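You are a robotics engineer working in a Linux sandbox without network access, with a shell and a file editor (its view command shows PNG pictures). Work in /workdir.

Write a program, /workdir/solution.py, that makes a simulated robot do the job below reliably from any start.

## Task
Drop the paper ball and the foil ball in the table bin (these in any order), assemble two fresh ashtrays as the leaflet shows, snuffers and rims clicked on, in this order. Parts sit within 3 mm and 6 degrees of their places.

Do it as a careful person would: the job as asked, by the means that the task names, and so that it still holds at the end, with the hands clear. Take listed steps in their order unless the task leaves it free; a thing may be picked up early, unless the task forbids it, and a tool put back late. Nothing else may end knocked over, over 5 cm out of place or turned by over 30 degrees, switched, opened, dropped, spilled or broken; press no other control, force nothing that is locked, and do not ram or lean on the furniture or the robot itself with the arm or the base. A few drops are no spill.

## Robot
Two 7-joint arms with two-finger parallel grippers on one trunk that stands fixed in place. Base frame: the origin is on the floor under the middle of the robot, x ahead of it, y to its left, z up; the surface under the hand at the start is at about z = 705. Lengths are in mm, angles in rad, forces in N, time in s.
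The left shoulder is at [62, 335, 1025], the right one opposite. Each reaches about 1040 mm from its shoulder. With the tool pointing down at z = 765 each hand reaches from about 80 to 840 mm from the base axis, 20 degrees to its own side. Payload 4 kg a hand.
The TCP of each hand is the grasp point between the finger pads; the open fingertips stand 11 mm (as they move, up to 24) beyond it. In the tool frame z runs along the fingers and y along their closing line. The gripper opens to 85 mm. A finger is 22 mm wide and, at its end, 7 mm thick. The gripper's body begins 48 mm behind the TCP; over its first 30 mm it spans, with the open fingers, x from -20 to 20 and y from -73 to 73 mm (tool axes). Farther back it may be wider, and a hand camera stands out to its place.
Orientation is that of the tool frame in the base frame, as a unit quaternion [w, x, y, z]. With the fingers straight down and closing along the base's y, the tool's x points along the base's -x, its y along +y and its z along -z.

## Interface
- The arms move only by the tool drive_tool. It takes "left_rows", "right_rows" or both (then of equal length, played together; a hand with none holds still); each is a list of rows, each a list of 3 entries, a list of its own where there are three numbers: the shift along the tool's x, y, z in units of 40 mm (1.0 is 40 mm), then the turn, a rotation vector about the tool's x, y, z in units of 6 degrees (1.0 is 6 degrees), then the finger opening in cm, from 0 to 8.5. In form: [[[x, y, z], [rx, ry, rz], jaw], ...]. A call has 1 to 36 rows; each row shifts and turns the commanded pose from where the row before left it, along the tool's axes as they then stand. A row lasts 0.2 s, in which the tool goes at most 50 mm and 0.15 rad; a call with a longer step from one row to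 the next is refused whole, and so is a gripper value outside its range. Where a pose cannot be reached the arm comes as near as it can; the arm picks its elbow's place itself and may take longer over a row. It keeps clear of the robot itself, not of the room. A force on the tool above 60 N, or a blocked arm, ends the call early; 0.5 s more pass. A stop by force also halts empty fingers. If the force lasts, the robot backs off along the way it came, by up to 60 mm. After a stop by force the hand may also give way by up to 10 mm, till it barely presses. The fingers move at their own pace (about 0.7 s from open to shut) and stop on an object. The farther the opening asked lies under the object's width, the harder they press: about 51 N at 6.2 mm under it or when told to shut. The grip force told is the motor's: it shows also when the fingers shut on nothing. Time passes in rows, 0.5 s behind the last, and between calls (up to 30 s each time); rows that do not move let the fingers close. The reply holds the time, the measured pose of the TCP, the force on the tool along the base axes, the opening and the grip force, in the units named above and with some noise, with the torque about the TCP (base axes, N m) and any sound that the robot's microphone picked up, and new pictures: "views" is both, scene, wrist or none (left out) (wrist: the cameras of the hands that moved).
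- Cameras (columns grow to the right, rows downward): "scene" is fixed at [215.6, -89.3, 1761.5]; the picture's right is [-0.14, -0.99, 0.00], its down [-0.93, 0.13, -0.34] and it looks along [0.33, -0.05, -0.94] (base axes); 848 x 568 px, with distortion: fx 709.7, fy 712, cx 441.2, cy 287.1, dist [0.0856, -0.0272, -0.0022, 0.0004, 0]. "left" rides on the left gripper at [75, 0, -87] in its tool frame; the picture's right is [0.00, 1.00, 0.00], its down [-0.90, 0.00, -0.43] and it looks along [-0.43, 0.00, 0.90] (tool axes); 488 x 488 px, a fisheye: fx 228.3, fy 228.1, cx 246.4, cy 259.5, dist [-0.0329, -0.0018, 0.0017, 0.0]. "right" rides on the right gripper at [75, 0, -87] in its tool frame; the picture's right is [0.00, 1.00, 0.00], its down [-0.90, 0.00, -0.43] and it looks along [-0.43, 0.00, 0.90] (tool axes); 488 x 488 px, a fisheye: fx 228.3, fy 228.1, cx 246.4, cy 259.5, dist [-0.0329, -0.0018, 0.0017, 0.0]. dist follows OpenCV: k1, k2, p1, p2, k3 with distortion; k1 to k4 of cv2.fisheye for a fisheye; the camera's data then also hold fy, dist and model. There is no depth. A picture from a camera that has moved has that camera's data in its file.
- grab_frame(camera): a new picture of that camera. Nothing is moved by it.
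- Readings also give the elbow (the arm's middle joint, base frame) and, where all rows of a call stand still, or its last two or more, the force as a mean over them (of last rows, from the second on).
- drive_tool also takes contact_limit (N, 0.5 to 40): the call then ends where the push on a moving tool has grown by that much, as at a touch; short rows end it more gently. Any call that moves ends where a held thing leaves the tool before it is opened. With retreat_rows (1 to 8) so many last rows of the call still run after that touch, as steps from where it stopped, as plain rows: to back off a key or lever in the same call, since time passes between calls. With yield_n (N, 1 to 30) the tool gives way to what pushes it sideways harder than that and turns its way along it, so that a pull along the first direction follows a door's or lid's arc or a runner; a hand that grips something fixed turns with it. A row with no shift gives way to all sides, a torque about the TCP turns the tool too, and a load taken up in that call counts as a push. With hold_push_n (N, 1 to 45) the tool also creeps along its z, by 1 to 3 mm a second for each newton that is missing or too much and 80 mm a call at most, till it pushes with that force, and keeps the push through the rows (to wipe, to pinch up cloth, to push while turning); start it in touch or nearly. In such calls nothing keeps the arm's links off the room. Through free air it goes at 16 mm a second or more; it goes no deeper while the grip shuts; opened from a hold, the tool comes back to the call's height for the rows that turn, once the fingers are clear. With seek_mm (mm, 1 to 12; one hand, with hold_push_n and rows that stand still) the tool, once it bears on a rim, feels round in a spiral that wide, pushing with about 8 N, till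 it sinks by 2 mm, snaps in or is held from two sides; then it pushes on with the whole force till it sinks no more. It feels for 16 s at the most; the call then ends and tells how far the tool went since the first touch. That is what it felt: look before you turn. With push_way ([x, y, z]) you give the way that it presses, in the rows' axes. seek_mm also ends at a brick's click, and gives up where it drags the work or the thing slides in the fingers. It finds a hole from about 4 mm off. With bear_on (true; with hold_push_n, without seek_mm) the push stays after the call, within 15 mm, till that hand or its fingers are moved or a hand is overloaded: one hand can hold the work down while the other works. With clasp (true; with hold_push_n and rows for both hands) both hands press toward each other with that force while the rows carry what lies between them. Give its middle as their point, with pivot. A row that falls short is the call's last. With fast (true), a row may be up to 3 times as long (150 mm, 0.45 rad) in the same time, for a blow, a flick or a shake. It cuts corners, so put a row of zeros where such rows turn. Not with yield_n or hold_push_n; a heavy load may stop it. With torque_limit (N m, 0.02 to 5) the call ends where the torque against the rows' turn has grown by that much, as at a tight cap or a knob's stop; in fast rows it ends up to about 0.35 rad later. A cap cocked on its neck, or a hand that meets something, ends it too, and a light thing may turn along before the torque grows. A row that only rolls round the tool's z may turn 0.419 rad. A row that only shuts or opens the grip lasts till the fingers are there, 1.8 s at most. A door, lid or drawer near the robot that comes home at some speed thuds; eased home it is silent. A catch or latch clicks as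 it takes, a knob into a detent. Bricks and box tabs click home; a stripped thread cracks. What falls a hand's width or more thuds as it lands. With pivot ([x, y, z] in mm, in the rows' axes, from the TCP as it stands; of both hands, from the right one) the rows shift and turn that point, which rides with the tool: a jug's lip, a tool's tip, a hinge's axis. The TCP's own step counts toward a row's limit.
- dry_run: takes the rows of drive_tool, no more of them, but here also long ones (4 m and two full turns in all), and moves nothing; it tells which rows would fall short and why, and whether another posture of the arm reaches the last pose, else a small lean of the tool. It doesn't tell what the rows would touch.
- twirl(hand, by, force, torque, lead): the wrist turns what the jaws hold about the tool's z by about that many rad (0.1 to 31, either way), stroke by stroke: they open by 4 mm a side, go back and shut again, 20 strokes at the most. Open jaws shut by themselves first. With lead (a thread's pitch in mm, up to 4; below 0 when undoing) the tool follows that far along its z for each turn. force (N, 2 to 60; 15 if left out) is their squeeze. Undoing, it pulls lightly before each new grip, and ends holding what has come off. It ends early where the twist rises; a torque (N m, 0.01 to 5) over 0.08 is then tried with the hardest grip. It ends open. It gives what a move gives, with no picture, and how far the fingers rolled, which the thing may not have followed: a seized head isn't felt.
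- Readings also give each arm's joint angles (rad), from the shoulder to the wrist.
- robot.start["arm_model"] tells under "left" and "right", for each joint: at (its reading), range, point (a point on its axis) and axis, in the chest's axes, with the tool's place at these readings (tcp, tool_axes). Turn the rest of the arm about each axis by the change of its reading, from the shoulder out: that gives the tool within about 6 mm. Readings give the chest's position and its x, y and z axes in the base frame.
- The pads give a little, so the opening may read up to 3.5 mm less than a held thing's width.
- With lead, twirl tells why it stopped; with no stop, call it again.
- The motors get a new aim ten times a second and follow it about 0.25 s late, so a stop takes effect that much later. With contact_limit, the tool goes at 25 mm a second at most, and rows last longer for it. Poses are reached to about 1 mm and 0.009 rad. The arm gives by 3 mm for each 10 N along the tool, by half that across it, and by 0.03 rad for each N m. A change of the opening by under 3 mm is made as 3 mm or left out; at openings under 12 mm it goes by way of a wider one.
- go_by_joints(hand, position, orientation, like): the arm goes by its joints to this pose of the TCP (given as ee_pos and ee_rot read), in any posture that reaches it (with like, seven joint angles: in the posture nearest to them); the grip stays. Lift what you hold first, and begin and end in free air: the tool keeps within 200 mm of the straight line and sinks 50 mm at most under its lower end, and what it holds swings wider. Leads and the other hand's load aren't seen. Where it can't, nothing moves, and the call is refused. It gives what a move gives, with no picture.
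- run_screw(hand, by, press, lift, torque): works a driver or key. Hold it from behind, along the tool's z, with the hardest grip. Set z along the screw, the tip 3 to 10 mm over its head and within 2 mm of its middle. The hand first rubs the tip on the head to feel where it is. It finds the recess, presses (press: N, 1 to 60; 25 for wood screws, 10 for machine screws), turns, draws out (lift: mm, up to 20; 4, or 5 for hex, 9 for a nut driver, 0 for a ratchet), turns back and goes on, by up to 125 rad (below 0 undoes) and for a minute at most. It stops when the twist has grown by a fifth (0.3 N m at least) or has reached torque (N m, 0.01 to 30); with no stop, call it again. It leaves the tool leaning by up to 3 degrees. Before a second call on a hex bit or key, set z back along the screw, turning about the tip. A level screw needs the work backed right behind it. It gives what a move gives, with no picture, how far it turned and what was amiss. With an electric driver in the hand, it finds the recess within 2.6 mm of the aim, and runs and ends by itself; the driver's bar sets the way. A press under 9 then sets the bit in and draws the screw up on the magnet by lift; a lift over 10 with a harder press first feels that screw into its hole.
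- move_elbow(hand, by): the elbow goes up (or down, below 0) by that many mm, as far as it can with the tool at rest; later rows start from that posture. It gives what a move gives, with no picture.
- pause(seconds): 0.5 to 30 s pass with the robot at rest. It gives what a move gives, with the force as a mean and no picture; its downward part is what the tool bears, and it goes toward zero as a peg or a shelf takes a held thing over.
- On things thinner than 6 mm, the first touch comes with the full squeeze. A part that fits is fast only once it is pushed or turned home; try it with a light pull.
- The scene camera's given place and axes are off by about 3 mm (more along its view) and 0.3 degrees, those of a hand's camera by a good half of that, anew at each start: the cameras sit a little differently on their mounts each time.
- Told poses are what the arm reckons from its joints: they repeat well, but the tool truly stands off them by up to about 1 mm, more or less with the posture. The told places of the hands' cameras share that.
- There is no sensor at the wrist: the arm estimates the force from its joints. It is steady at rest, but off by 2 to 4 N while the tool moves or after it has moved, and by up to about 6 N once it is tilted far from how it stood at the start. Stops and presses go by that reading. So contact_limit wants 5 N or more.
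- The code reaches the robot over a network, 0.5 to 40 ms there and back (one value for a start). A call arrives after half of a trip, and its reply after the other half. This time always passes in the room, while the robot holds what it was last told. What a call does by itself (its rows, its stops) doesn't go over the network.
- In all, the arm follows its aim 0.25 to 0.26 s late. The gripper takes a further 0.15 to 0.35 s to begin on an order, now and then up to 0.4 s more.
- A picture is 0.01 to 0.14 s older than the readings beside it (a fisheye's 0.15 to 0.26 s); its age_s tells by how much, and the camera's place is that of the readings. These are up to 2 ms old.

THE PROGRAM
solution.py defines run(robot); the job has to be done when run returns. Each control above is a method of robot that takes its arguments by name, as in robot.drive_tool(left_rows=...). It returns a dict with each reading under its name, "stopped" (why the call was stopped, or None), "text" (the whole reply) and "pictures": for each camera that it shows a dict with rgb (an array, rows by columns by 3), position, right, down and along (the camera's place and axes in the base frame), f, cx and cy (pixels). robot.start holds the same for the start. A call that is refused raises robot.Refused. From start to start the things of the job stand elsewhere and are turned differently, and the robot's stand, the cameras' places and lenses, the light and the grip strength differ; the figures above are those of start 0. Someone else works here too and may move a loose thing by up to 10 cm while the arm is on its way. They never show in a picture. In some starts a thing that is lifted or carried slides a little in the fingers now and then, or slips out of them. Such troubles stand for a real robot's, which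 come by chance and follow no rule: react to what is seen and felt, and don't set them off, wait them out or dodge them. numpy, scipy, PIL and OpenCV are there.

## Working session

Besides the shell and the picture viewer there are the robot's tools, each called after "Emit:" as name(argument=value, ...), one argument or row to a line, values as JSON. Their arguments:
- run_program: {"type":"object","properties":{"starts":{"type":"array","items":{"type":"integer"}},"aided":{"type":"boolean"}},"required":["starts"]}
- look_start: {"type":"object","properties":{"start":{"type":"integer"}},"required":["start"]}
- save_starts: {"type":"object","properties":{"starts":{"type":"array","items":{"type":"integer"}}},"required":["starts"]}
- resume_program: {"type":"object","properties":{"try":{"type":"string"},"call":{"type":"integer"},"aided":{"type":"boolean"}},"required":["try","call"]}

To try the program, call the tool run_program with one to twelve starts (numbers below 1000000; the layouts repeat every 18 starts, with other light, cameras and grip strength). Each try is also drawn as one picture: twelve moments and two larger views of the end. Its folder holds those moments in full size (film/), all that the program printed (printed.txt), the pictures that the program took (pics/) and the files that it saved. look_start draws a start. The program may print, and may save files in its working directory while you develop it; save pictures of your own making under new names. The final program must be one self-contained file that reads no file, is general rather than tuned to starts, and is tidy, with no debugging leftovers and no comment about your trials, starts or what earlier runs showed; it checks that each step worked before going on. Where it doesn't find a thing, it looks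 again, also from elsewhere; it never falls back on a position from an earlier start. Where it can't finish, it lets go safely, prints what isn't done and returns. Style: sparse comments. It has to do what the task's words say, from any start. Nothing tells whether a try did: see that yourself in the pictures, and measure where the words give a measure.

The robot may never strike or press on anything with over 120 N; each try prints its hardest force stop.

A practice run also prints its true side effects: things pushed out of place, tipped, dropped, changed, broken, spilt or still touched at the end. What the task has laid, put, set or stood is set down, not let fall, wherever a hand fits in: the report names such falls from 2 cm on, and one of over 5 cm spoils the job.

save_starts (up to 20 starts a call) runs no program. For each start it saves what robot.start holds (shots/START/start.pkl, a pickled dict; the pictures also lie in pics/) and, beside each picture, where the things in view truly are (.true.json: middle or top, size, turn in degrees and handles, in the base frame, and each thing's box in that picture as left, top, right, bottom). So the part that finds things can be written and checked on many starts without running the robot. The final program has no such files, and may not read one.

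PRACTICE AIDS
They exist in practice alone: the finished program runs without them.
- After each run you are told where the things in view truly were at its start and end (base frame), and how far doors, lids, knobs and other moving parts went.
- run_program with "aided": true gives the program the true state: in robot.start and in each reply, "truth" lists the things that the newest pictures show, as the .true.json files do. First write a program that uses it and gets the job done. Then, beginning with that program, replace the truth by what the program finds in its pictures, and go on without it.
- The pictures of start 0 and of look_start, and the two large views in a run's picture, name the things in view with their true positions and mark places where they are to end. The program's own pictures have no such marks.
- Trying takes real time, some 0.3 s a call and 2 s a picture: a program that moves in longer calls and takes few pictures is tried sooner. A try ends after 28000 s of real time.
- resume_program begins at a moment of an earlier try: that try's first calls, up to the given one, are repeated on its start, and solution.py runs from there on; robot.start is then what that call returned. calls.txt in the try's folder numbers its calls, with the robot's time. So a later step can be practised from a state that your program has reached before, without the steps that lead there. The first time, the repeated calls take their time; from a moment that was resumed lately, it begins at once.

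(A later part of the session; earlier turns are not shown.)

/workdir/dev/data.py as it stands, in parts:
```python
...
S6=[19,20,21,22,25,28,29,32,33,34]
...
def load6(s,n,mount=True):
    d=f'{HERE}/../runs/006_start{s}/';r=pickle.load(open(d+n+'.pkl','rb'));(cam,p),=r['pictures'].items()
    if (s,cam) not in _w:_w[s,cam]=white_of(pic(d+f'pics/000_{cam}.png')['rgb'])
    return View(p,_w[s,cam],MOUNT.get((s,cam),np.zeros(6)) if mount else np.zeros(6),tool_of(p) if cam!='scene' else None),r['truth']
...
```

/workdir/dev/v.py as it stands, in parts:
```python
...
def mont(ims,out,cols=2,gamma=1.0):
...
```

View /workdir/view/a.png

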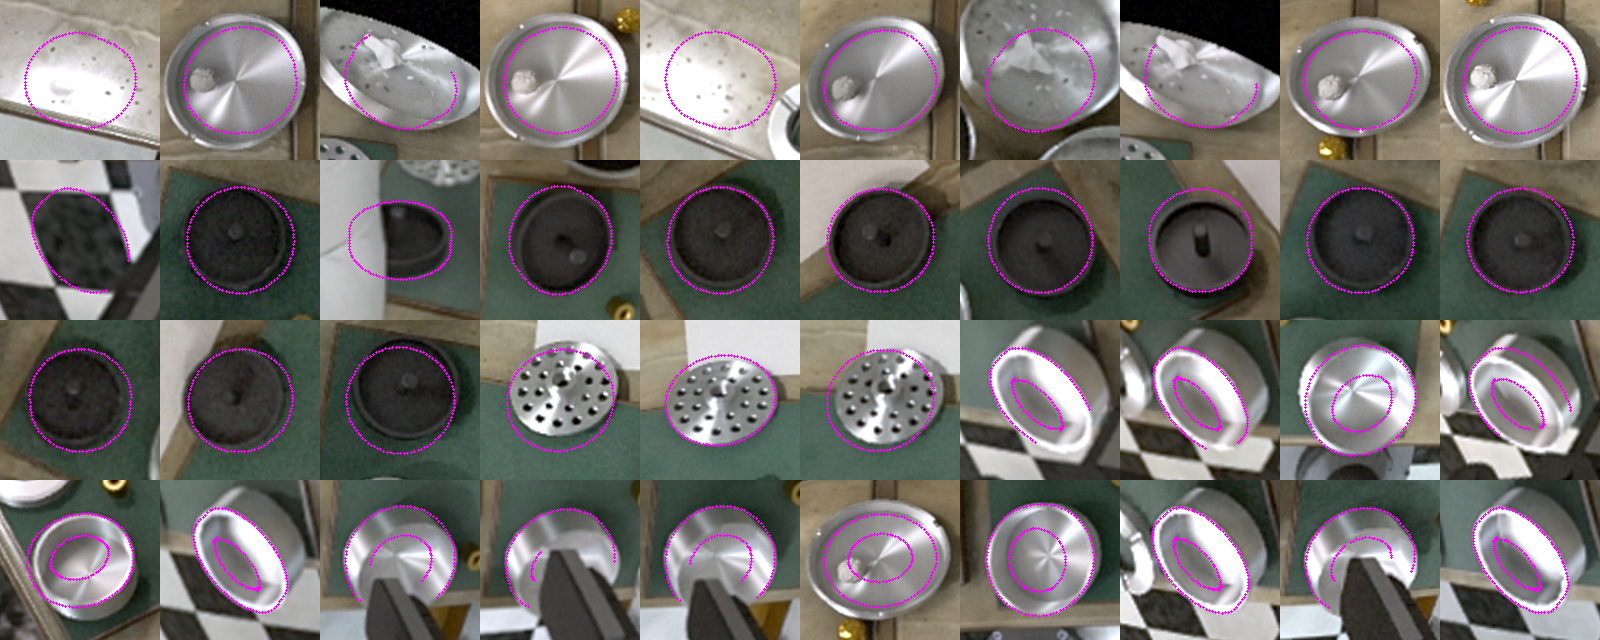

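```bash
cd /workdir; ls; ls dev; cat dev/p1_shapes.py
```

```text
dev
pics
runs
shots
solution.py
start0
view
cam.py
data.py
lib0.py
mounts.pkl
p1_shapes.py
p2_vision.py
stats.py
t_cal.py
t_cal2.py
t_det.py
truth.py
v.py
"""Bin the two balls, then build two ashtrays on the stand as the leaflet shows."""
from collections import namedtuple

import cv2
import numpy as np
from scipy.optimize import least_squares
from scipy.spatial.transform import Rotation

TABLE = 705.0
BOARD = TABLE + 8
SEAT = TABLE + 16
RING_PITCH = 112.0
UP = np.array([0.0, 0.0, 1.0])

# Round things. outer, bore: (radius, height) corners of the outline;
# solid: (inner radius, outer radius, top) of the tubes that a hand must miss.
Shape = namedtuple('Shape', 'colour foot outer bore solid')
BALL = [(12.8 * np.cos(a), 11.5 + 11.8 * np.sin(a)) for a in np.linspace(-1.35, 1.35, 9)]
SHAPES = {
    'dish': Shape('steel', BOARD, [(44, 1), (44, 34)], [], [(41, 44, 34), (0, 44, 4)]),
    'liner': Shape('black', BOARD, [(40, 1), (40, 16)], [], [(36, 40, 16), (0, 40, 3), (0, 6, 37)]),
    'grate': Shape('steel', BOARD, [(40, 1), (40, 3)], [], [(0, 40, 3), (0, 11, 14)]),
    'snuffer': Shape('brass', BOARD, [(9.8, 0), (9.8, 18)], [], [(0, 10, 18)]),
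    'rim': Shape('steel', BOARD, [(47.4, 0), (47.4, 14)], [(27.5, 7), (27.5, 14)], [(27.5, 47.5, 15)]),
    'ring': Shape('brass', SEAT, [(49.5, 7)], [(44.9, 6)], [(44.5, 49.5, 7)]),
    'post': Shape('black', SEAT + 34, [(6.2, 0), (6, 7)], [], [(0, 6, 7)]),
    'bin': Shape('black', TABLE, [(53, 100)], [], [(52, 56, 100)]),
    'tray': Shape('steel', TABLE, [(60, 2), (62.5, 24)], [], [(58, 62.5, 24), (0, 60, 4)]),
    'bowl': Shape('steel', TABLE, [(74, 2), (77.5, 38)], [], [(0, 77.5, 38)]),
    'foil ball': Shape('brass', TABLE + 2, BALL, [], [(0, 13, 23)]),
    'paper ball': Shape('steel', TABLE + 2, BALL, [], [(0, 13, 23)]),
}


def unit(v):
    return v / (np.linalg.norm(v, axis=-1, keepdims=True) + 1e-12)


def turn(rotvec):
    return Rotation.from_rotvec(rotvec).as_matrix()


def swing(a, b):
    """The least rotation that takes direction a to direction b."""
    n = np.cross(a, b)
    if np.linalg.norm(n) < 1e-9:
        n = np.cross(a, [0.6, 0.64, 0.48]) * 1e-9
    return turn(unit(n) * np.arctan2(np.linalg.norm(n), np.dot(a, b)))


def heading(angle):
    return np.stack([np.cos(angle), np.sin(angle), np.zeros_like(angle)], -1)


def bearing(v):
    return np.arctan2(v[1], v[0])


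def wrap(angle, period=2 * np.pi):
    return (angle + period / 2) % period - period / 2


def apart(a, b):
    return np.linalg.norm(np.asarray(a)[..., :2] - np.asarray(b)[..., :2], axis=-1)


def degrees_between(a, b):
    return np.degrees(np.arccos(np.clip(np.dot(a, b), -1, 1)))


def at_height(p, z):
    return np.array([p[0], p[1], z], float)


def ramp(x, low, high):
    return np.clip((x - low) / (high - low), 0, 1)


class Thing:
    """A round thing: the middle of its foot and the direction of its axis."""

    def __init__(self, kind, foot, axis=UP, score=0.0):
        self.kind, self.shape, self.score = kind, SHAPES[kind], score
        self.foot, self.axis = np.array(foot, float), unit(np.array(axis, float))
        self.radius = max(s[1] for s in self.shape.solid)
        self.height = max(s[2] for s in self.shape.solid)
        self.frame = swing(UP, self.axis)
        self.middle = self.foot + self.axis * self.height / 2
        self.tilt = degrees_between(self.axis, UP)

    def place(self, local):
        return self.foot + local @ self.frame.T

    def moved(self, rot, shift):
        return Thing(self.kind, rot @ self.foot + shift, rot @ self.axis, self.score)

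    def distance(self, points):
        d = points - self.foot
        z = d @ self.axis
        r = np.sqrt(np.maximum((d * d).sum(-1) - z * z, 0))
        gaps = []
        for r0, r1, top in self.shape.solid:
            side = np.maximum(r - r1, r0 - r) if r0 else r - r1
            gaps.append(corner_gap(side, np.maximum(z - top, -z)))
        return np.min(gaps, 0)

    def hull(self, n=24):
        around = heading(np.arange(n) * 2 * np.pi / n)
        return np.concatenate([around * r + UP * z for r, z in self.shape.outer])


class Stand:
    """The stand; angle points along it, from the left ring to the right one."""
    kind = 'stand'

    def __init__(self, centre, angle, score=0.0):
        self.middle, self.angle, self.score = at_height(centre, SEAT), angle, score
        self.rings = [Thing('ring', self.middle + k * RING_PITCH / 2 * heading(angle)) for k in (-1, 1)]

    def distance(self, points):
        d = (points - self.middle) @ turn(UP * self.angle)
        plate = corner_gap(corner_gap(np.abs(d[..., 0]) - 113, np.abs(d[..., 1]) - 57), d[..., 2])
        return np.min([plate] + [ring.distance(points) for ring in self.rings], 0)


def corner_gap(a, b):
    return np.hypot(np.maximum(a, 0), np.maximum(b, 0)) + np.minimum(np.maximum(a, b), 0)


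def tip_reach(opening):
    return float(np.interp(opening, [0, 20, 30, 45, 65, 85], [23.7, 23.8, 23.2, 21.5, 17.4, 11]))


def hand_blocks(opening):
    """The hand in its tool frame, as blocks between two rectangles (x0, x1, y0, y1, z); the pads first."""
    e, h = tip_reach(opening), opening / 2
    finger = [((-11, 11, h, h + 7.5, e), (-11, 11, h, h + 7.5, e - 38)),
              ((-9, 9, h + 7, h + 12, e - 7), (-11, 11, h + 7, h + 13, e - 38)),
              ((-14, 14, h, h + 14, e - 38), (-14, 14, h, h + 29, e - 45)),
              ((-14, 14, h + 18, h + 29, e - 45), (-14, 14, 55, 66 + h / 5, -63 - h / 3)),
              ((-19, 19, h, h + 12, e - 48), (-20, 20, 6, 20, -80))]
    blocks = [[(x0, x1, s * y0, s * y1, z) for x0, x1, y0, y1, z in b] for b in finger for s in (1, -1)]
    return blocks + [((-20, 20, -25, 25, -48), (-20, 20, -42, 42, -80)),
                     ((-32, 32, -38, 38, -96), (-40, 40, -40, 40, -180)),
                     ((-57, -33, -17, 17, -80), (-57, -33, -17, 17, -120)),
                     ((62, 84, -16, 16, -80), (72, 97, -16, 16, -104)),
                     ((35, 78, -46, 46, -145), (35, 78, -46, 46, -178))]


def block_points(block, spacing=None):
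    a, b = np.array(block, float)
    sizes = (a[1] - a[0], abs(a[3] - a[2]), np.abs(a - b).max())
    u, v, w = (g.ravel() for g in np.meshgrid(
        *[np.linspace(0, 1, 2 + int(s / spacing) if spacing else 2) for s in sizes]))
    r = a + w[:, None] * (b - a)
    return np.stack([r[:, 0] + u * (r[:, 1] - r[:, 0]), r[:, 2] + v * (r[:, 3] - r[:, 2]), r[:, 4]], 1)
```

```bash
cd /workdir; cat dev/p2_vision.py
```

```text
# ---------------------------------------------------------------- pictures

def white_of(rgb):
    pixels = cv2.blur(rgb, (5, 5)).reshape(-1, 3).astype(np.float32)
    pixels = pixels[pixels.max(1) < 245]
    return np.median(pixels[pixels[:, 2] >= np.percentile(pixels[:, 2], 92)], 0)


def yellowness(c):
    warm = (c[..., 0] + c[..., 1]) / 2
    return (warm - c[..., 2]) / (warm + c[..., 2] + 0.06)


def greenness(c):
    return (c[..., 1] - c[..., 0]) / (c[..., 1] + c[..., 0] + 0.06)


def likeness(c, colour):
    """0 to 1: how well white-balanced colours c match a material."""
    if colour == 'brass':
        return ramp(yellowness(c), 0.22, 0.33)
    if colour == 'felt':
        return ramp(greenness(c), 0.06, 0.12) * ramp(-yellowness(c), -0.2, -0.1)
    grey = 1 - ramp(np.hypot(yellowness(c), greenness(c)), 0.05, 0.11)
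    if colour == 'steel':
        return grey * ramp(c[..., 2], 0.22, 0.34)
    return grey * (1 - ramp(c[..., 1], 0.28, 0.42))


def contrast(c, kind):
    """A value that falls outward across the outline of a thing of that kind."""
    colour = SHAPES[kind].colour
    if kind == 'ring':
        return (c[..., 0] + c[..., 1]) / 2 - 0.8 * c[..., 2]
    if colour == 'brass':
        return np.minimum(yellowness(c), 0.42) + 0.15 * (c[..., 0] - 1.4 * c[..., 2])
    if colour == 'steel':
        return c[..., 2]
    return -c[..., 1] - 2.5 * np.abs(c[..., 1] - c[..., 0])


class View:
    def __init__(self, picture, white, mount=np.zeros(6), tool=None):
        self.picture, self.tool = picture, tool
        self.image = picture['rgb'].astype(np.float32) / white
        self.remount(mount)
        rows, columns = self.image.shape[:2]
        clear = np.ones((rows, columns), np.uint8)
        if tool:
            v, u = np.mgrid[:rows, :columns]
            clear[np.hypot(u - picture['cx'], v - picture['cy']) > min(rows, columns) / 2 - 5] = 0
            position, rot, opening = tool
            for block in hand_blocks(opening)[:11]:
                corners = self.project(position + block_points(block, 15) @ rot.T)
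                cv2.fillConvexPoly(clear, cv2.convexHull(corners.round().astype(np.int32)), 0)
        self.clear = cv2.erode(clear, np.ones((7, 7), np.uint8))

    def remount(self, mount):
        told = np.array([self.picture[k] for k in ('right', 'down', 'along')], float)
        self.position = np.array(self.picture['position'], float) + mount[:3] @ told
        self.axes = turn(mount[3:]) @ told

    def project(self, points):
        pic = self.picture
        k = list(pic.get('dist', [])) + [0] * 5
        x, y, z = np.moveaxis((points - self.position) @ self.axes.T, -1, 0)
        if pic.get('model') == 'fisheye':
            r = np.hypot(x, y) + 1e-9
            t = np.arctan2(r, z)
            s = t * (1 + t * t * (k[0] + t * t * (k[1] + t * t * (k[2] + t * t * k[3])))) / r
            u, v = x * s, y * s
        else:
            x, y = (np.clip(a / np.maximum(z, 1), -1.2, 1.2) for a in (x, y))
            r2 = x * x + y * y
            s = 1 + r2 * (k[0] + r2 * (k[1] + r2 * k[4]))
            u = x * s + 2 * k[2] * x * y + k[3] * (r2 + 2 * x * x)
            v = y * s + 2 * k[3] * x * y + k[2] * (r2 + 2 * y * y)
        return np.stack([pic['cx'] + pic['f'] * u, pic['cy'] + pic.get('fy', pic['f']) * v], -1)

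    def pixels(self, uv):
        """Colours at a 2-D array of picture points, and whether the view there is free."""
        uv = np.ascontiguousarray(uv, np.float32)
        return (np.maximum(cv2.remap(self.image, uv, None, cv2.INTER_CUBIC), 0),
                cv2.remap(self.clear, uv, None, cv2.INTER_NEAREST) > 0)

    def sample(self, points):
        return self.pixels(self.project(points))

    def plan(self, centre, half, step):
        """The level plane through centre as a map: its points, colours and free mask."""
        g = np.arange(-int(half / step), int(half / step) + 1) * step
        points = centre + np.stack(np.broadcast_arrays(g[:, None], g[None, :], 0.0), -1)
        return (points,) + self.sample(points)

    def polar(self, thing, radii, height, n=72):
        around = heading(np.arange(n) * 2 * np.pi / n)
        return self.sample(thing.place(np.array(radii, float)[:, None, None] * around + UP * height))

    def share(self, thing, radii, height, colour):
        colours, free = self.polar(thing, radii, height)
        return likeness(colours, colour)[free].mean() if free.any() else 0.0


def outline(view, thing):
    """Points of the thing (own frame) on its outline in the view, with their outward picture normals."""
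    n = 96 if thing.radius > 20 else 40
    corners = thing.hull(n)
    uv = view.project(thing.place(corners))
    order = cv2.convexHull(uv.astype(np.float32), returnPoints=False)[:, 0]
    order = np.append(order, order[0])
    run = np.append(0, np.cumsum(np.linalg.norm(np.diff(uv[order], axis=0), axis=1)))
    marks = np.linspace(0, run[-1], n, endpoint=False)
    loops = [(np.stack([np.interp(marks, run, c) for c in corners[order].T], 1), 1)]
    if thing.shape.bore:
        eye = (view.position - thing.foot) @ thing.frame
        around = heading(np.arange(64) * 2 * np.pi / 64)
        r, z = np.array(thing.shape.bore, float).T
        k = np.argmin((r - (around @ eye)[:, None]) / np.maximum(eye[2] - z, 1), 1)
        loops.append((around * r[k, None] + UP * z[k, None], -1))
    normals = []
    for points, sense in loops:
        uv = view.project(thing.place(points))
        normal = unit(np.roll(uv, -1, 0) - np.roll(uv, 1, 0))[:, ::-1] * [1, -1]
        normals.append(normal * sense * np.sign((normal * (uv - uv.mean(0))).sum()))
    return np.concatenate([p for p, _ in loops]), np.concatenate(normals)


def find_edges(view, thing, window):
    """Edges near the outline: own-frame points, normals, picture points, and how many were in free view."""
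    local, normal = outline(view, thing)
    uv = view.project(thing.place(local))
    offsets = np.arange(-window - 2, window + 2.1, 0.5)
    line = uv[:, None] + offsets[None, :, None] * normal[:, None]
    tangent = normal[:, None, ::-1] * [1, -1]
    strips = [view.pixels(line + k * tangent) for k in (-1.2, 0, 1.2)]
    value = contrast(np.mean([s[0] for s in strips], 0), thing.kind)
    value = cv2.GaussianBlur(value, (7, 1), 1.2)
    fall = np.where(strips[1][1][:, 2:-2], value[:, :-4] - value[:, 4:], 0)
    offsets = offsets[2:-2]
    peak = (fall[:, 1:-1] >= fall[:, :-2]) & (fall[:, 1:-1] > fall[:, 2:]) & (fall[:, 1:-1] > 0.03)
    merit = np.sqrt(np.abs(fall[:, 1:-1])) * peak * np.exp(-0.5 * (offsets[1:-1] / window) ** 2)
    i, k = np.arange(len(uv)), merit.argmax(1) + 1
    a, b, c = fall[i, k - 1], fall[i, k], fall[i, k + 1]
    shift = offsets[k] + 0.25 * (c - a) / np.maximum(2 * b - a - c, 1e-6)
    free = view.pixels(uv[None])[1][0]
    good = free & peak.any(1)
    return local[good], normal[good], (uv + shift[:, None] * normal)[good], max(free.sum(), 0.6 * len(uv))


def fit(views, start, slack=(10, 10, 5), lean=0.15, windows=(6, 4, 2.5, 2), guess=None):
    """Fit the thing's outline to the views. slack (mm) and lean (rad) tie it to start."""
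    spread = np.array([*slack, *np.broadcast_to(lean, 2)], float)

    def posed(q):
        rot = turn(start.frame[:, :2] @ q[3:])
        return rot, start.middle + q[:3] - rot @ start.middle

    q = np.zeros(5)
    if guess:
        q = np.append(guess.middle - start.middle, np.cross(start.axis, guess.axis) @ start.frame[:, :2])
    score = 0.0
    for window in windows:
        rot, shift = posed(q)
        thing = start.moved(rot, shift)
        edges = [find_edges(v, thing, window) for v in views]
        if sum(len(e[0]) for e in edges) < 10:
            return Thing(start.kind, start.foot, start.axis)
        points = [(thing.place(e[0]) - shift) @ rot for e in edges]

        def misses(q):
            rot, shift = posed(q)
            return np.concatenate([((v.project(p @ rot.T + shift) - e[2]) * e[1]).sum(1)
                                   for v, p, e in zip(views, points, edges)])

        miss = misses(q)
        slope = np.stack([(misses(q + d) - miss) / d.sum() for d in np.diag([0.05] * 3 + [1e-3] * 2)], 1)
        step = np.zeros(5)
        for _ in range(5):
            weight = 1 / (1 + ((miss + slope @ step) / (0.25 * window)) ** 2)
            step = -np.linalg.solve(slope.T @ (slope * weight[:, None]) + np.diag(spread ** -2),
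                                    slope.T @ (weight * miss) + q / spread ** 2)
        q = q + step
        score = (np.abs(miss + slope @ step) < 0.9).sum() / sum(e[3] for e in edges)
    thing = start.moved(*posed(q))
    thing.score = score
    return thing


def calibrate(views, stand):
    """The hand camera's offset on its mount, from views of the stand's rings from several sides."""
    spread = np.array([2, 2, 3, 0.003, 0.003, 0.003])

    def apply(q):
        for view in views:
            view.remount(q[:6] * spread)
        return Stand(q[6:8], q[8])

    def misses(q, edges):
        now = apply(q).rings
        return np.concatenate([((v.project(now[i].place(e[0])) - e[2]) * e[1]).sum(1)
                               for v, i, e in edges] + [q[:6] * 0.4] * 25)

    q = np.concatenate([np.zeros(6), stand.middle[:2], [stand.angle]])
    edges = [(v, i, find_edges(v, fit([v], r, (5, 5, 3), 0.01, (8, 5, 3, 2)), 2))
             for v in views for i, r in enumerate(stand.rings)]
    q = least_squares(misses, q, args=(edges,), loss='soft_l1', f_scale=0.5).x
    return q[:6] * spread, Stand(q[6:8], q[8], np.mean(np.abs(misses(q, edges)) < 0.9))


def peaks(score, floor, spacing, most):
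    top = cv2.dilate(score, np.ones((spacing, spacing), np.uint8))
    i, j = np.nonzero((score >= top) & (score > floor))
    return [(i[k], j[k]) for k in np.argsort(-score[i, j])[:most]]


def disc_mean(values, inner, outer):
    g = np.arange(-int(outer), int(outer) + 1)
    r = np.hypot(g[:, None], g[None, :])
    kernel = ((r >= inner) & (r <= outer)).astype(np.float32)
    return cv2.filter2D(values.astype(np.float32), -1, kernel / kernel.sum(), borderType=cv2.BORDER_CONSTANT)


def roundness(value, free, radius):
    """How much of a circle of that radius (in map cells) runs along an outward fall of value."""
    value = cv2.GaussianBlur(value, (0, 0), 1.0)
    slopes = np.gradient(value)
    size = np.hypot(*slopes) + 0.008
    g = np.arange(-int(radius) - 3, int(radius) + 4, dtype=np.float32)
    ways = np.meshgrid(g, g, indexing='ij')
    r = np.hypot(*ways) + 1e-6
    band = np.exp(-0.5 * ((r - radius) / 0.8) ** 2)
    return -sum(cv2.filter2D(s * free / size, -1, band * w / r / band.sum(), borderType=cv2.BORDER_CONSTANT)
                for s, w in zip(slopes, ways))


def hole_pattern(view, grate):
    """How plainly the grate's two circles of holes show, and the bearing of its line of four holes."""
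    waves = []
    for radius, count in ((19, 8), (30.7, 14)):
        colours, free = view.polar(grate, [radius - 1.5, radius, radius + 1.5], 2.5, 168)
        value, free = np.log(colours[..., 2].mean(0) + 0.1), free.all(0)
        if free.mean() < 0.3:
            return 0.0, 0.0
        phase = np.exp(1j * count * np.arange(168) * 2 * np.pi / 168)
        waves.append(-((value - value[free].mean()) * phase)[free].mean())
    angles = np.radians(np.arange(0, 180, 0.25))
    match = [(w * np.exp(-1j * n * angles)).real for w, n in zip(waves, (8, 14))]
    best = np.argmax(match[0] / (abs(waves[0]) + 1e-6) + match[1] / (abs(waves[1]) + 1e-6))
    return min(m[best] for m in match), bearing(grate.frame @ heading(angles[best]))


def notch_bearing(views, rim):
    """How plainly the rim's three notches show, and the bearing of one of them."""
    angles = np.radians(np.arange(0, 360, 0.5))
    radii = np.arange(31.0, 44.1, 2.0)
    total = np.zeros((2, 3, 240))
    for view in views:
        colours, free = view.polar(rim, radii, 14.5, 720)
        value = np.log(np.tile(colours.mean(-1), 3) + 0.1)
        fine = np.abs(cv2.GaussianBlur(value, (7, 1), 1.5) - cv2.GaussianBlur(value, (31, 1), 6))
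        busy = cv2.blur(np.sqrt(fine.mean(0, keepdims=True)), (32, 1))[0, 720:1440]
        free = free.all(0)
        if free.any():
            total += np.reshape([(busy - np.median(busy[free])) * free, free], (2, 3, 240))
    score = total[0].sum(0) / np.maximum(total[1].sum(0), 1.5)
    weight = np.maximum(score - 0.5 * score.max(), 0) * (np.abs(wrap(np.arange(240) - score.argmax(), 240)) < 30)
    angle = np.angle((weight * np.exp(3j * angles[:240])).sum()) / 3
    return score.max(), bearing(rim.frame @ heading(angle))


def looks_right(view, thing):
    """0 to 1: how well the surface inside the outline fits the kind."""
    kind, top = thing.kind, thing.shape.outer[-1]
    if kind == 'ring':
        colours, free = view.polar(thing, [47.2], 7)
        return ramp(yellowness(colours), 0.15, 0.25)[free].mean() if free.any() else 0.0
    if kind == 'grate':
        return view.share(thing, [25, 37], 3, 'steel') * ramp(hole_pattern(view, thing)[0], 0.02, 0.07)
    if kind == 'rim':
        return view.share(thing, [32, 37, 42], 14, 'steel') * ramp(notch_bearing([view], thing)[0], 0.01, 0.03)
    return view.share(thing, np.linspace(0.15, 0.85, 8) * top[0], top[1], thing.shape.colour) ** 2


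def find_round(view, kind, centre, half, foot=None, most=3):
    shape = SHAPES[kind]
    foot = shape.foot if foot is None else foot
    (radius, top), step = shape.outer[-1], 2.0
    points, colours, free = view.plan(at_height(centre, foot + top), half + radius, step)
    score = roundness(contrast(colours, kind), free, radius / step)
    inner = shape.bore[0][0] / step if shape.bore else 0
    filled = disc_mean(likeness(colours, shape.colour) * free, inner, radius / step)
    score = score * ramp(filled, 0.05, 0.25) if kind == 'ring' else score * ramp(filled, 0.3, 0.7)
    found = []
    for i, j in peaks(score, 0.25, 21, most + 3):
        start = Thing(kind, at_height(points[i, j], foot))
        level = kind in ('ring', 'bin', 'tray', 'bowl')
        thing = fit([view], start, (10, 10, 1 if level else 3), 0.005 if level else 0.08)
        thing.score *= looks_right(view, thing)
        if thing.score > 0.45 and all(apart(thing.foot, t.foot) > radius for t in found):
            found.append(thing)
    return sorted(found, key=lambda t: -t.score)[:most]
```

```bash
cd /workdir; cat dev/data.py dev/t_det.py dev/v.py dev/lib0.py
```

```text
import pickle,glob,numpy as np,cv2,os,sys,time
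from v import mont,crop,pic
np.set_printoptions(precision=2,suppress=True,linewidth=200)
HERE=os.path.dirname(os.path.abspath(__file__))
for f in sorted(glob.glob(HERE+'/p[0-9]_*.py')): exec(compile(open(f).read(),f,'exec'))
S6=[19,20,21,22,25,28,29,32,33,34]
CAMR=np.array([[0,1,0],[-.9023,0,-.4311],[-.4311,0,.9023]])
def tool_of(p,w=85):
    ax=np.array([p['right'],p['down'],p['along']]);R=ax.T@CAMR
    return p['position']-R@[75,0,-87],R,w
_w={}
MOUNT=pickle.load(open(HERE+'/mounts.pkl','rb')) if os.path.exists(HERE+'/mounts.pkl') else {}
def load6(s,n,mount=True):
    d=f'{HERE}/../runs/006_start{s}/';r=pickle.load(open(d+n+'.pkl','rb'));(cam,p),=r['pictures'].items()
    if (s,cam) not in _w:_w[s,cam]=white_of(pic(d+f'pics/000_{cam}.png')['rgb'])
    return View(p,_w[s,cam],MOUNT.get((s,cam),np.zeros(6)) if mount else np.zeros(6),tool_of(p) if cam!='scene' else None),r['truth']
NAMES={'dish':'steel dish','liner':'black liner','grate':'steel grate','snuffer':'brass snuffer','rim':'notched rim','bin':'table bin','tray':'shallow used ashtray','bowl':'ashtray','foil ball':'foil ball','paper ball':'paper ball','stand':'ashtray stand'}
def tr(truth,kind):
    if kind=='ring':
        return [dict(centre=np.array(t['centre'])+k*56*heading(np.radians(t['yaw']))+[0,0,8.5],tilt=0) for t in tr(truth,'stand') for k in(1,-1)]
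    return sorted([t for t in truth if t['name']==NAMES[kind]],key=lambda t:t['centre'][1])
def draw(view,things,size=300,half=None,gamma=.7):
    t=things[0];uv=view.project(t.place(t.hull()));c=(uv.max(0)+uv.min(0))/2;h=half or (uv.max(0)-uv.min(0)).max()*.65+5
    k=size/2/h;M=np.array([[k,0,size/2-k*c[0]],[0,k,size/2-k*c[1]]])
    im=cv2.warpAffine((np.clip(view.image*.7,0,1)**gamma*255).astype(np.uint8),M,(size,size),flags=cv2.INTER_CUBIC)
    for t,col in zip(things,[(255,0,255),(0,255,255),(255,255,0),(255,0,0)]*5):
        l,n=outline(view,t);uv=view.project(t.place(l));fr=view.pixels(uv[None])[1][0]
        for p in uv[fr]@M[:,:2].T+M[:,2]: cv2.circle(im,(int(round(p[0])),int(round(p[1]))),1,col,-1)
    return im
from data import *
import collections
names=sys.argv[2].split(',')
ims=[]
for kind in sys.argv[1].split(','):
    tp=[];fp=[];miss=[];t0=time.time();n=0
    for s in S6:
        for nm in names:
            v,truth=load6(s,nm.replace('KIND',kind));n+=1
            c,h=(v.position,(v.position[2]-705)*.9) if nm!='scene' else (np.array([550,0,0]),600)
            f=find_round(v,kind,c,h)
            T=tr(truth,kind)
            for t in f:
                d=[np.linalg.norm(t.middle[:2]-q['centre'][:2]) for q in T]
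                if d and min(d)<15: tp.append((t.score,min(d)))
                elif kind not in('bowl',) and (T or kind!='tray'): fp.append((s,nm,round(t.score,2)));ims.append(draw(v,[t],160))
            for q in T:
                if apart(q['centre'],c)<h*.65 and not any(apart(t.middle,q['centre'])<15 for t in f) and v.polar(Thing(kind,q['centre']),[45],0)[1].mean()>.9:
                    miss.append((s,nm));t=Thing(kind,q['centre']);ims.append(draw(v,[Thing(kind,t.foot-UP*t.height/2)],160))
    tp=np.array(tp).reshape(-1,2)
    print(kind,len(tp),'score',np.percentile(tp[:,0],[0,10,50]) if len(tp) else'','err',np.percentile(tp[:,1],[50,90,100]) if len(tp) else'','FP',fp,'MISS',miss,'%.2fs'%((time.time()-t0)/n))
if ims: mont(ims[:40],'../view/a.png',10)
import pickle,sys,numpy as np,cv2
def pic(f):
    if f.endswith('.pkl'):
        r=pickle.load(open(f,'rb')); return list(r['pictures'].values())[0]
    import json
    d=json.load(open(f[:-4]+'.json')); d={k:(np.array(v) if isinstance(v,list) else v) for k,v in d.items()}
    d['rgb']=cv2.imread(f)[...,::-1].copy(); return d
def mont(ims,out,cols=2,gamma=1.0):
    h=max(i.shape[0] for i in ims);w=max(i.shape[1] for i in ims)
    rows=(len(ims)+cols-1)//cols
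    M=np.zeros((rows*h,cols*w,3),np.uint8)
    for k,i in enumerate(ims):
        if i.ndim==2:i=np.dstack([i]*3)
        M[k//cols*h:k//cols*h+i.shape[0],k%cols*w:k%cols*w+i.shape[1]]=np.clip(i,0,255)
    M=(255*(M/255.)**gamma).astype(np.uint8)
    cv2.imwrite(out,M[...,::-1])
def crop(im,x0,y0,x1,y1,s): return cv2.resize(im[y0:y1,x0:x1],None,fx=s,fy=s,interpolation=cv2.INTER_CUBIC)
import numpy as np, cv2, pickle, os, time
from scipy.spatial.transform import Rotation as Rot
np.set_printoptions(precision=2, suppress=True, linewidth=160)
DOWN=np.diag([-1.,1.,-1.])
def Rz(a): return Rot.from_rotvec([0,0,np.radians(a)]).as_matrix()
def Ry(a): return Rot.from_rotvec([0,np.radians(a),0]).as_matrix()
def Rx(a): return Rot.from_rotvec([np.radians(a),0,0]).as_matrix()
def q2R(q): return Rot.from_quat([q[1],q[2],q[3],q[0]]).as_matrix()
class Arm:
    def __init__(s,robot,side):
        s.robot=robot; s.side=side; s.r=robot.start; s.jaw=min(85,s.r[side+'_grip_width'])
        s.p,s.R=s.pose()
    def pose(s): return np.array(s.r[s.side+'_ee_pos'],float), q2R(s.r[s.side+'_ee_rot'])
    def show(s,tag=''):
        r=s.r;h=s.side;p,R=s.pose()
        print(tag,'t',r['time'],'p',p,'dp',p-s.p,'dR',np.degrees(Rot.from_matrix(R@s.R.T).as_rotvec()),'F',r[h+'_ft_force'],'M',r[h+'_moment'],'w',r[h+'_grip_width'],r[h+'_grip_force'],'stop',(r['stopped'] or '')[:60],{k:v for k,v in r.items() if not k.startswith(('left','right','chest','stopped')) and k not in('text','pictures','truth','time','stopped')})
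    def go(s,p=None,R=None,jaw=None,step=45,turn=.14,still=0,**kw):
        p=s.p if p is None else np.array(p,float); R=s.R if R is None else R
        s.sync()
        if jaw is not None: s.jaw=jaw
        rv=Rot.from_matrix(s.R.T@R).as_rotvec()
        n=int(max(1,np.ceil(np.linalg.norm(p-s.p)/step),np.ceil(np.linalg.norm(rv)/turn)))
        rows=[]
        for i in range(n):
            Ri=s.R@Rot.from_rotvec(rv*i/n).as_matrix()
            rows.append([(Ri.T@(p-s.p)/n/40).tolist(),(np.degrees(rv)/n/6).tolist(),s.jaw/10])
        rows+=[[[0,0,0],[0,0,0],s.jaw/10]]*still
        for k in range(0,len(rows),36):
            s.r=s.robot.drive_tool(**{s.side+'_rows':rows[k:k+36]},**kw)
            if s.r['stopped']: break
        s.p,s.R=p,R
        return s.r
    def sync(s): s.p,s.R=s.pose()
    def snap(s,name,cam=None):
        r=s.robot.grab_frame(camera=cam or s.side)
        pickle.dump(r,open(name+'.pkl','wb'))
        return r

    def grip(s,jaw,**kw):
        s.jaw=jaw
        s.r=s.robot.drive_tool(**{s.side+'_rows':[[[0,0,0],[0,0,0],jaw/10]]*3},**kw); return s.r
    def still(s,n=3,**kw):
        s.r=s.robot.drive_tool(**{s.side+'_rows':[[[0,0,0],[0,0,0],s.jaw/10]]*n},**kw); return s.r
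    def joints(s,p,R,like):
        q=Rot.from_matrix(R).as_quat()
        s.r=s.robot.go_by_joints(hand=s.side,position=list(map(float,p)),orientation=[q[3],q[0],q[1],q[2]],like=like); s.p,s.R=np.array(p,float),R
def T(r,name):
    return sorted([t for t in r['truth'] if name in t['name']],key=lambda t:t['centre'][1])
def TT(r,name):
    print('   ',[(t['name'],t['centre'],t['yaw'],t['tilt'],t['foot_top_z']) for t in T(r,name)])
```

View /workdir/start0/pics/000_scene.png

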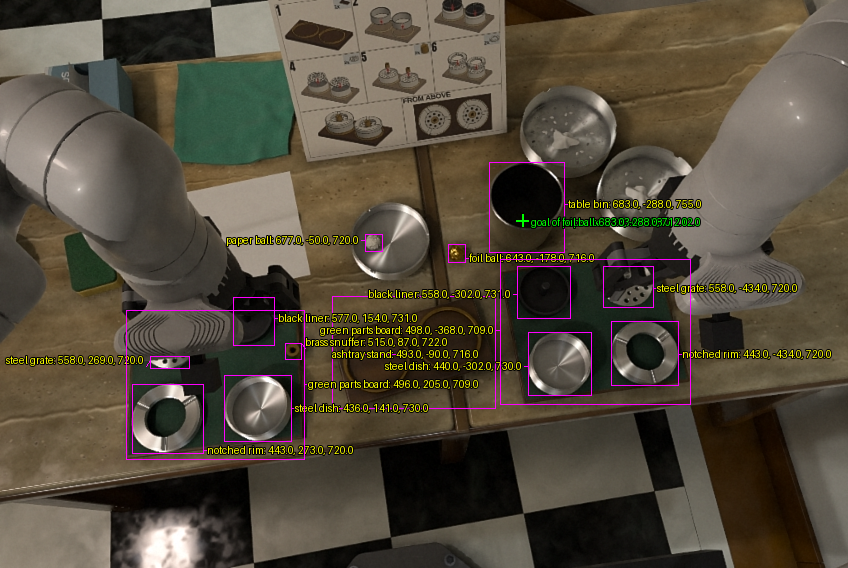

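```bash
cd /workdir; cat solution.py; ls runs; ls runs/006_start19; cat dev/t_cal.py; nproc; free -g
```

```text
import numpy as np, cv2, pickle, os, time
from scipy.spatial.transform import Rotation as Rot
np.set_printoptions(precision=2, suppress=True, linewidth=160)
DOWN=np.diag([-1.,1.,-1.])
def Rz(a): return Rot.from_rotvec([0,0,np.radians(a)]).as_matrix()
def Ry(a): return Rot.from_rotvec([0,np.radians(a),0]).as_matrix()
def Rx(a): return Rot.from_rotvec([np.radians(a),0,0]).as_matrix()
def q2R(q): return Rot.from_quat([q[1],q[2],q[3],q[0]]).as_matrix()
class Arm:
    def __init__(s,robot,side):
        s.robot=robot; s.side=side; s.r=robot.start; s.jaw=min(85,s.r[side+'_grip_width'])
        s.p,s.R=s.pose()
    def pose(s): return np.array(s.r[s.side+'_ee_pos'],float), q2R(s.r[s.side+'_ee_rot'])
    def show(s,tag=''):
        r=s.r;h=s.side;p,R=s.pose()
        print(tag,'t',r['time'],'p',p,'dp',p-s.p,'dR',np.degrees(Rot.from_matrix(R@s.R.T).as_rotvec()),'F',r[h+'_ft_force'],'M',r[h+'_moment'],'w',r[h+'_grip_width'],r[h+'_grip_force'],'stop',(r['stopped'] or '')[:60],{k:v for k,v in r.items() if not k.startswith(('left','right','chest','stopped')) and k not in('text','pictures','truth','time','stopped')})
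    def go(s,p=None,R=None,jaw=None,step=45,turn=.14,still=0,**kw):
        p=s.p if p is None else np.array(p,float); R=s.R if R is None else R
        s.sync()
        if jaw is not None: s.jaw=jaw
        rv=Rot.from_matrix(s.R.T@R).as_rotvec()
        n=int(max(1,np.ceil(np.linalg.norm(p-s.p)/step),np.ceil(np.linalg.norm(rv)/turn)))
        rows=[]
        for i in range(n):
            Ri=s.R@Rot.from_rotvec(rv*i/n).as_matrix()
            rows.append([(Ri.T@(p-s.p)/n/40).tolist(),(np.degrees(rv)/n/6).tolist(),s.jaw/10])
        rows+=[[[0,0,0],[0,0,0],s.jaw/10]]*still
        for k in range(0,len(rows),36):
            s.r=s.robot.drive_tool(**{s.side+'_rows':rows[k:k+36]},**kw)
            if s.r['stopped']: break
        s.p,s.R=p,R
        return s.r
    def sync(s): s.p,s.R=s.pose()
    def snap(s,name,cam=None):
        r=s.robot.grab_frame(camera=cam or s.side)
        pickle.dump(r,open(name+'.pkl','wb'))
        return r

    def grip(s,jaw,**kw):
        s.jaw=jaw
        s.r=s.robot.drive_tool(**{s.side+'_rows':[[[0,0,0],[0,0,0],jaw/10]]*3},**kw); return s.r
    def still(s,n=3,**kw):
        s.r=s.robot.drive_tool(**{s.side+'_rows':[[[0,0,0],[0,0,0],s.jaw/10]]*n},**kw); return s.r
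    def joints(s,p,R,like):
        q=Rot.from_matrix(R).as_quat()
        s.r=s.robot.go_by_joints(hand=s.side,position=list(map(float,p)),orientation=[q[3],q[0],q[1],q[2]],like=like); s.p,s.R=np.array(p,float),R
def T(r,name):
    return sorted([t for t in r['truth'] if name in t['name']],key=lambda t:t['centre'][1])
def TT(r,name):
    print('   ',[(t['name'],t['centre'],t['yaw'],t['tilt'],t['foot_top_z']) for t in T(r,name)])
def run(robot):
    L=Arm(robot,'left');A=Arm(robot,'right')
    D=Rz(180)@DOWN
    L.joints([380,480,1000],D,[0,.5,0,1.5,0,1.2,0])
    A.joints([380,-480,1000],D,[0,.5,0,1.5,0,1.2,0])
    r=A.snap('scene','scene')
    rng=np.random.default_rng(int(robot.start['left_ee_pos'][0]*10))
    r0=robot.start
    s=np.array(T(r0,'stand')[0]['centre'])[:2]
    def view(H,xy,h,yaw,name,off=75):
        R=Rz(yaw)@D
        p=np.array([*xy,705+h-87])-off*R[:,0]
        sh=np.array([62,335 if H is L else -335]);d=p[:2]-sh;n=np.linalg.norm(d)
        if n>690:
            R=Rot.from_rotvec(np.array([d[1],-d[0],0])/n*np.arcsin((n-690)/310)).as_matrix()@R
        if np.linalg.norm(H.p[:2]-p[:2])>100 or H.p[2]<850: 
            if H.p[2]<850: H.go([*H.p[:2],850])
            H.go([*p[:2],max(850,p[2])],R)
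        H.go(p,R,still=1);H.snap(name)
        if np.linalg.norm(H.pose()[0]-p)>3: H.show(name)
    for H,sg in((L,1),(A,-1)):
        view(H,s+[-10,290*sg],300,0,'survey_'+H.side)
        if H is A: view(H,s+[130,-60],300,0,'survey_mid')
        for k,y in enumerate((-100,0,100)):
            H.go([*H.p[:2],900],Rz(-30*sg)@D)
            view(H,s,(200,260,200)[k],y-30*sg,'calib%d_'%k+H.side,40)
        H.go([*H.p[:2],900],D)
        for name in ('steel dish','liner','grate','snuffer','rim')+(('paper ball','foil ball','bin') if H is A else ()):
            c=np.array(T(r0,name)[-1 if H is L else 0]['centre'])[:2]
            yaw=rng.uniform(-80,80) if H is L else rng.uniform(60,89)*(rng.choice([-1,1]) if 'ball' not in name else 1)
            n=name.split()[-1] if 'ball' not in name else name.split()[0]
            view(H,c,250 if name=='bin' else 190 if H is L else 225,yaw,n+'_top_'+H.side)
            if name!='bin':
                c=np.array(min(T(H.r,name),key=lambda t:np.linalg.norm(t['centre'][:2]-c))['centre'])[:2]
                view(H,c,175,yaw,n+'_obl_'+H.side,0)
        H.go([*H.p[:2],900]);H.go([380,480*sg,1000],D);print(H.r[H.side+'_joint angles'])
002_start0
003_start0
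004_start0
005_start0
006_start19
006_start20
006_start21
006_start22
006_start25
006_start28
006_start29
006_start32
006_start33
006_start34
bin_top_right.pkl
calib0_left.pkl
calib0_right.pkl
calib1_left.pkl
calib1_right.pkl
calib2_left.pkl
calib2_right.pkl
calls.txt
dish_obl_left.pkl
dish_obl_right.pkl
dish_top_left.pkl
dish_top_right.pkl
film
film.png
foil_obl_right.pkl
foil_top_right.pkl
grate_obl_left.pkl
grate_obl_right.pkl
grate_top_left.pkl
grate_top_right.pkl
liner_obl_left.pkl
liner_obl_right.pkl
liner_top_left.pkl
liner_top_right.pkl
paper_obl_right.pkl
paper_top_right.pkl
pics
printed.txt
rim_obl_left.pkl
rim_obl_right.pkl
rim_top_left.pkl
rim_top_right.pkl
scene.pkl
snuffer_obl_left.pkl
snuffer_obl_right.pkl
snuffer_top_left.pkl
snuffer_top_right.pkl
solution.py
survey_left.pkl
survey_mid.pkl
survey_right.pkl
from data import *
M={}
for s in S6:
  for side in('left','right'):
    vs=[load6(s,f'calib{k}_{side}',False) for k in range(3)];truth=vs[0][1];vs=[v[0] for v in vs]
    st=tr(truth,'stand')[0]
    m,stand=calibrate(vs,Stand(st['centre'],np.radians(st['yaw'])));M[s,side]=m
    print(s,side[0],m[:3],np.degrees(m[3:]),'%.2f'%stand.score,stand.middle[:2]-st['centre'][:2],np.array([fit([v],r,lean=.005).foot[2]-SEAT for v in vs for r in stand.rings]))
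pickle.dump(M,open('mounts.pkl','wb'))
2
               total        used        free      shared  buff/cache   available
Mem:               3           0           3           0           0           3
Swap:              0           0           0
```

```bash
cd /workdir/dev; cat > t_a.py <<'E'
from data import *
ims=[]
for s in S6[:4]:
    for n in ('survey_mid','paper_top_right','bin_top_right'):
        v,t=load6(s,n); ims.append((np.clip(v.image*.7,0,1)**.7*255))
mont(ims,'../view/a.png',3)
E
python3 t_a.py
```

```text
(no output)
```

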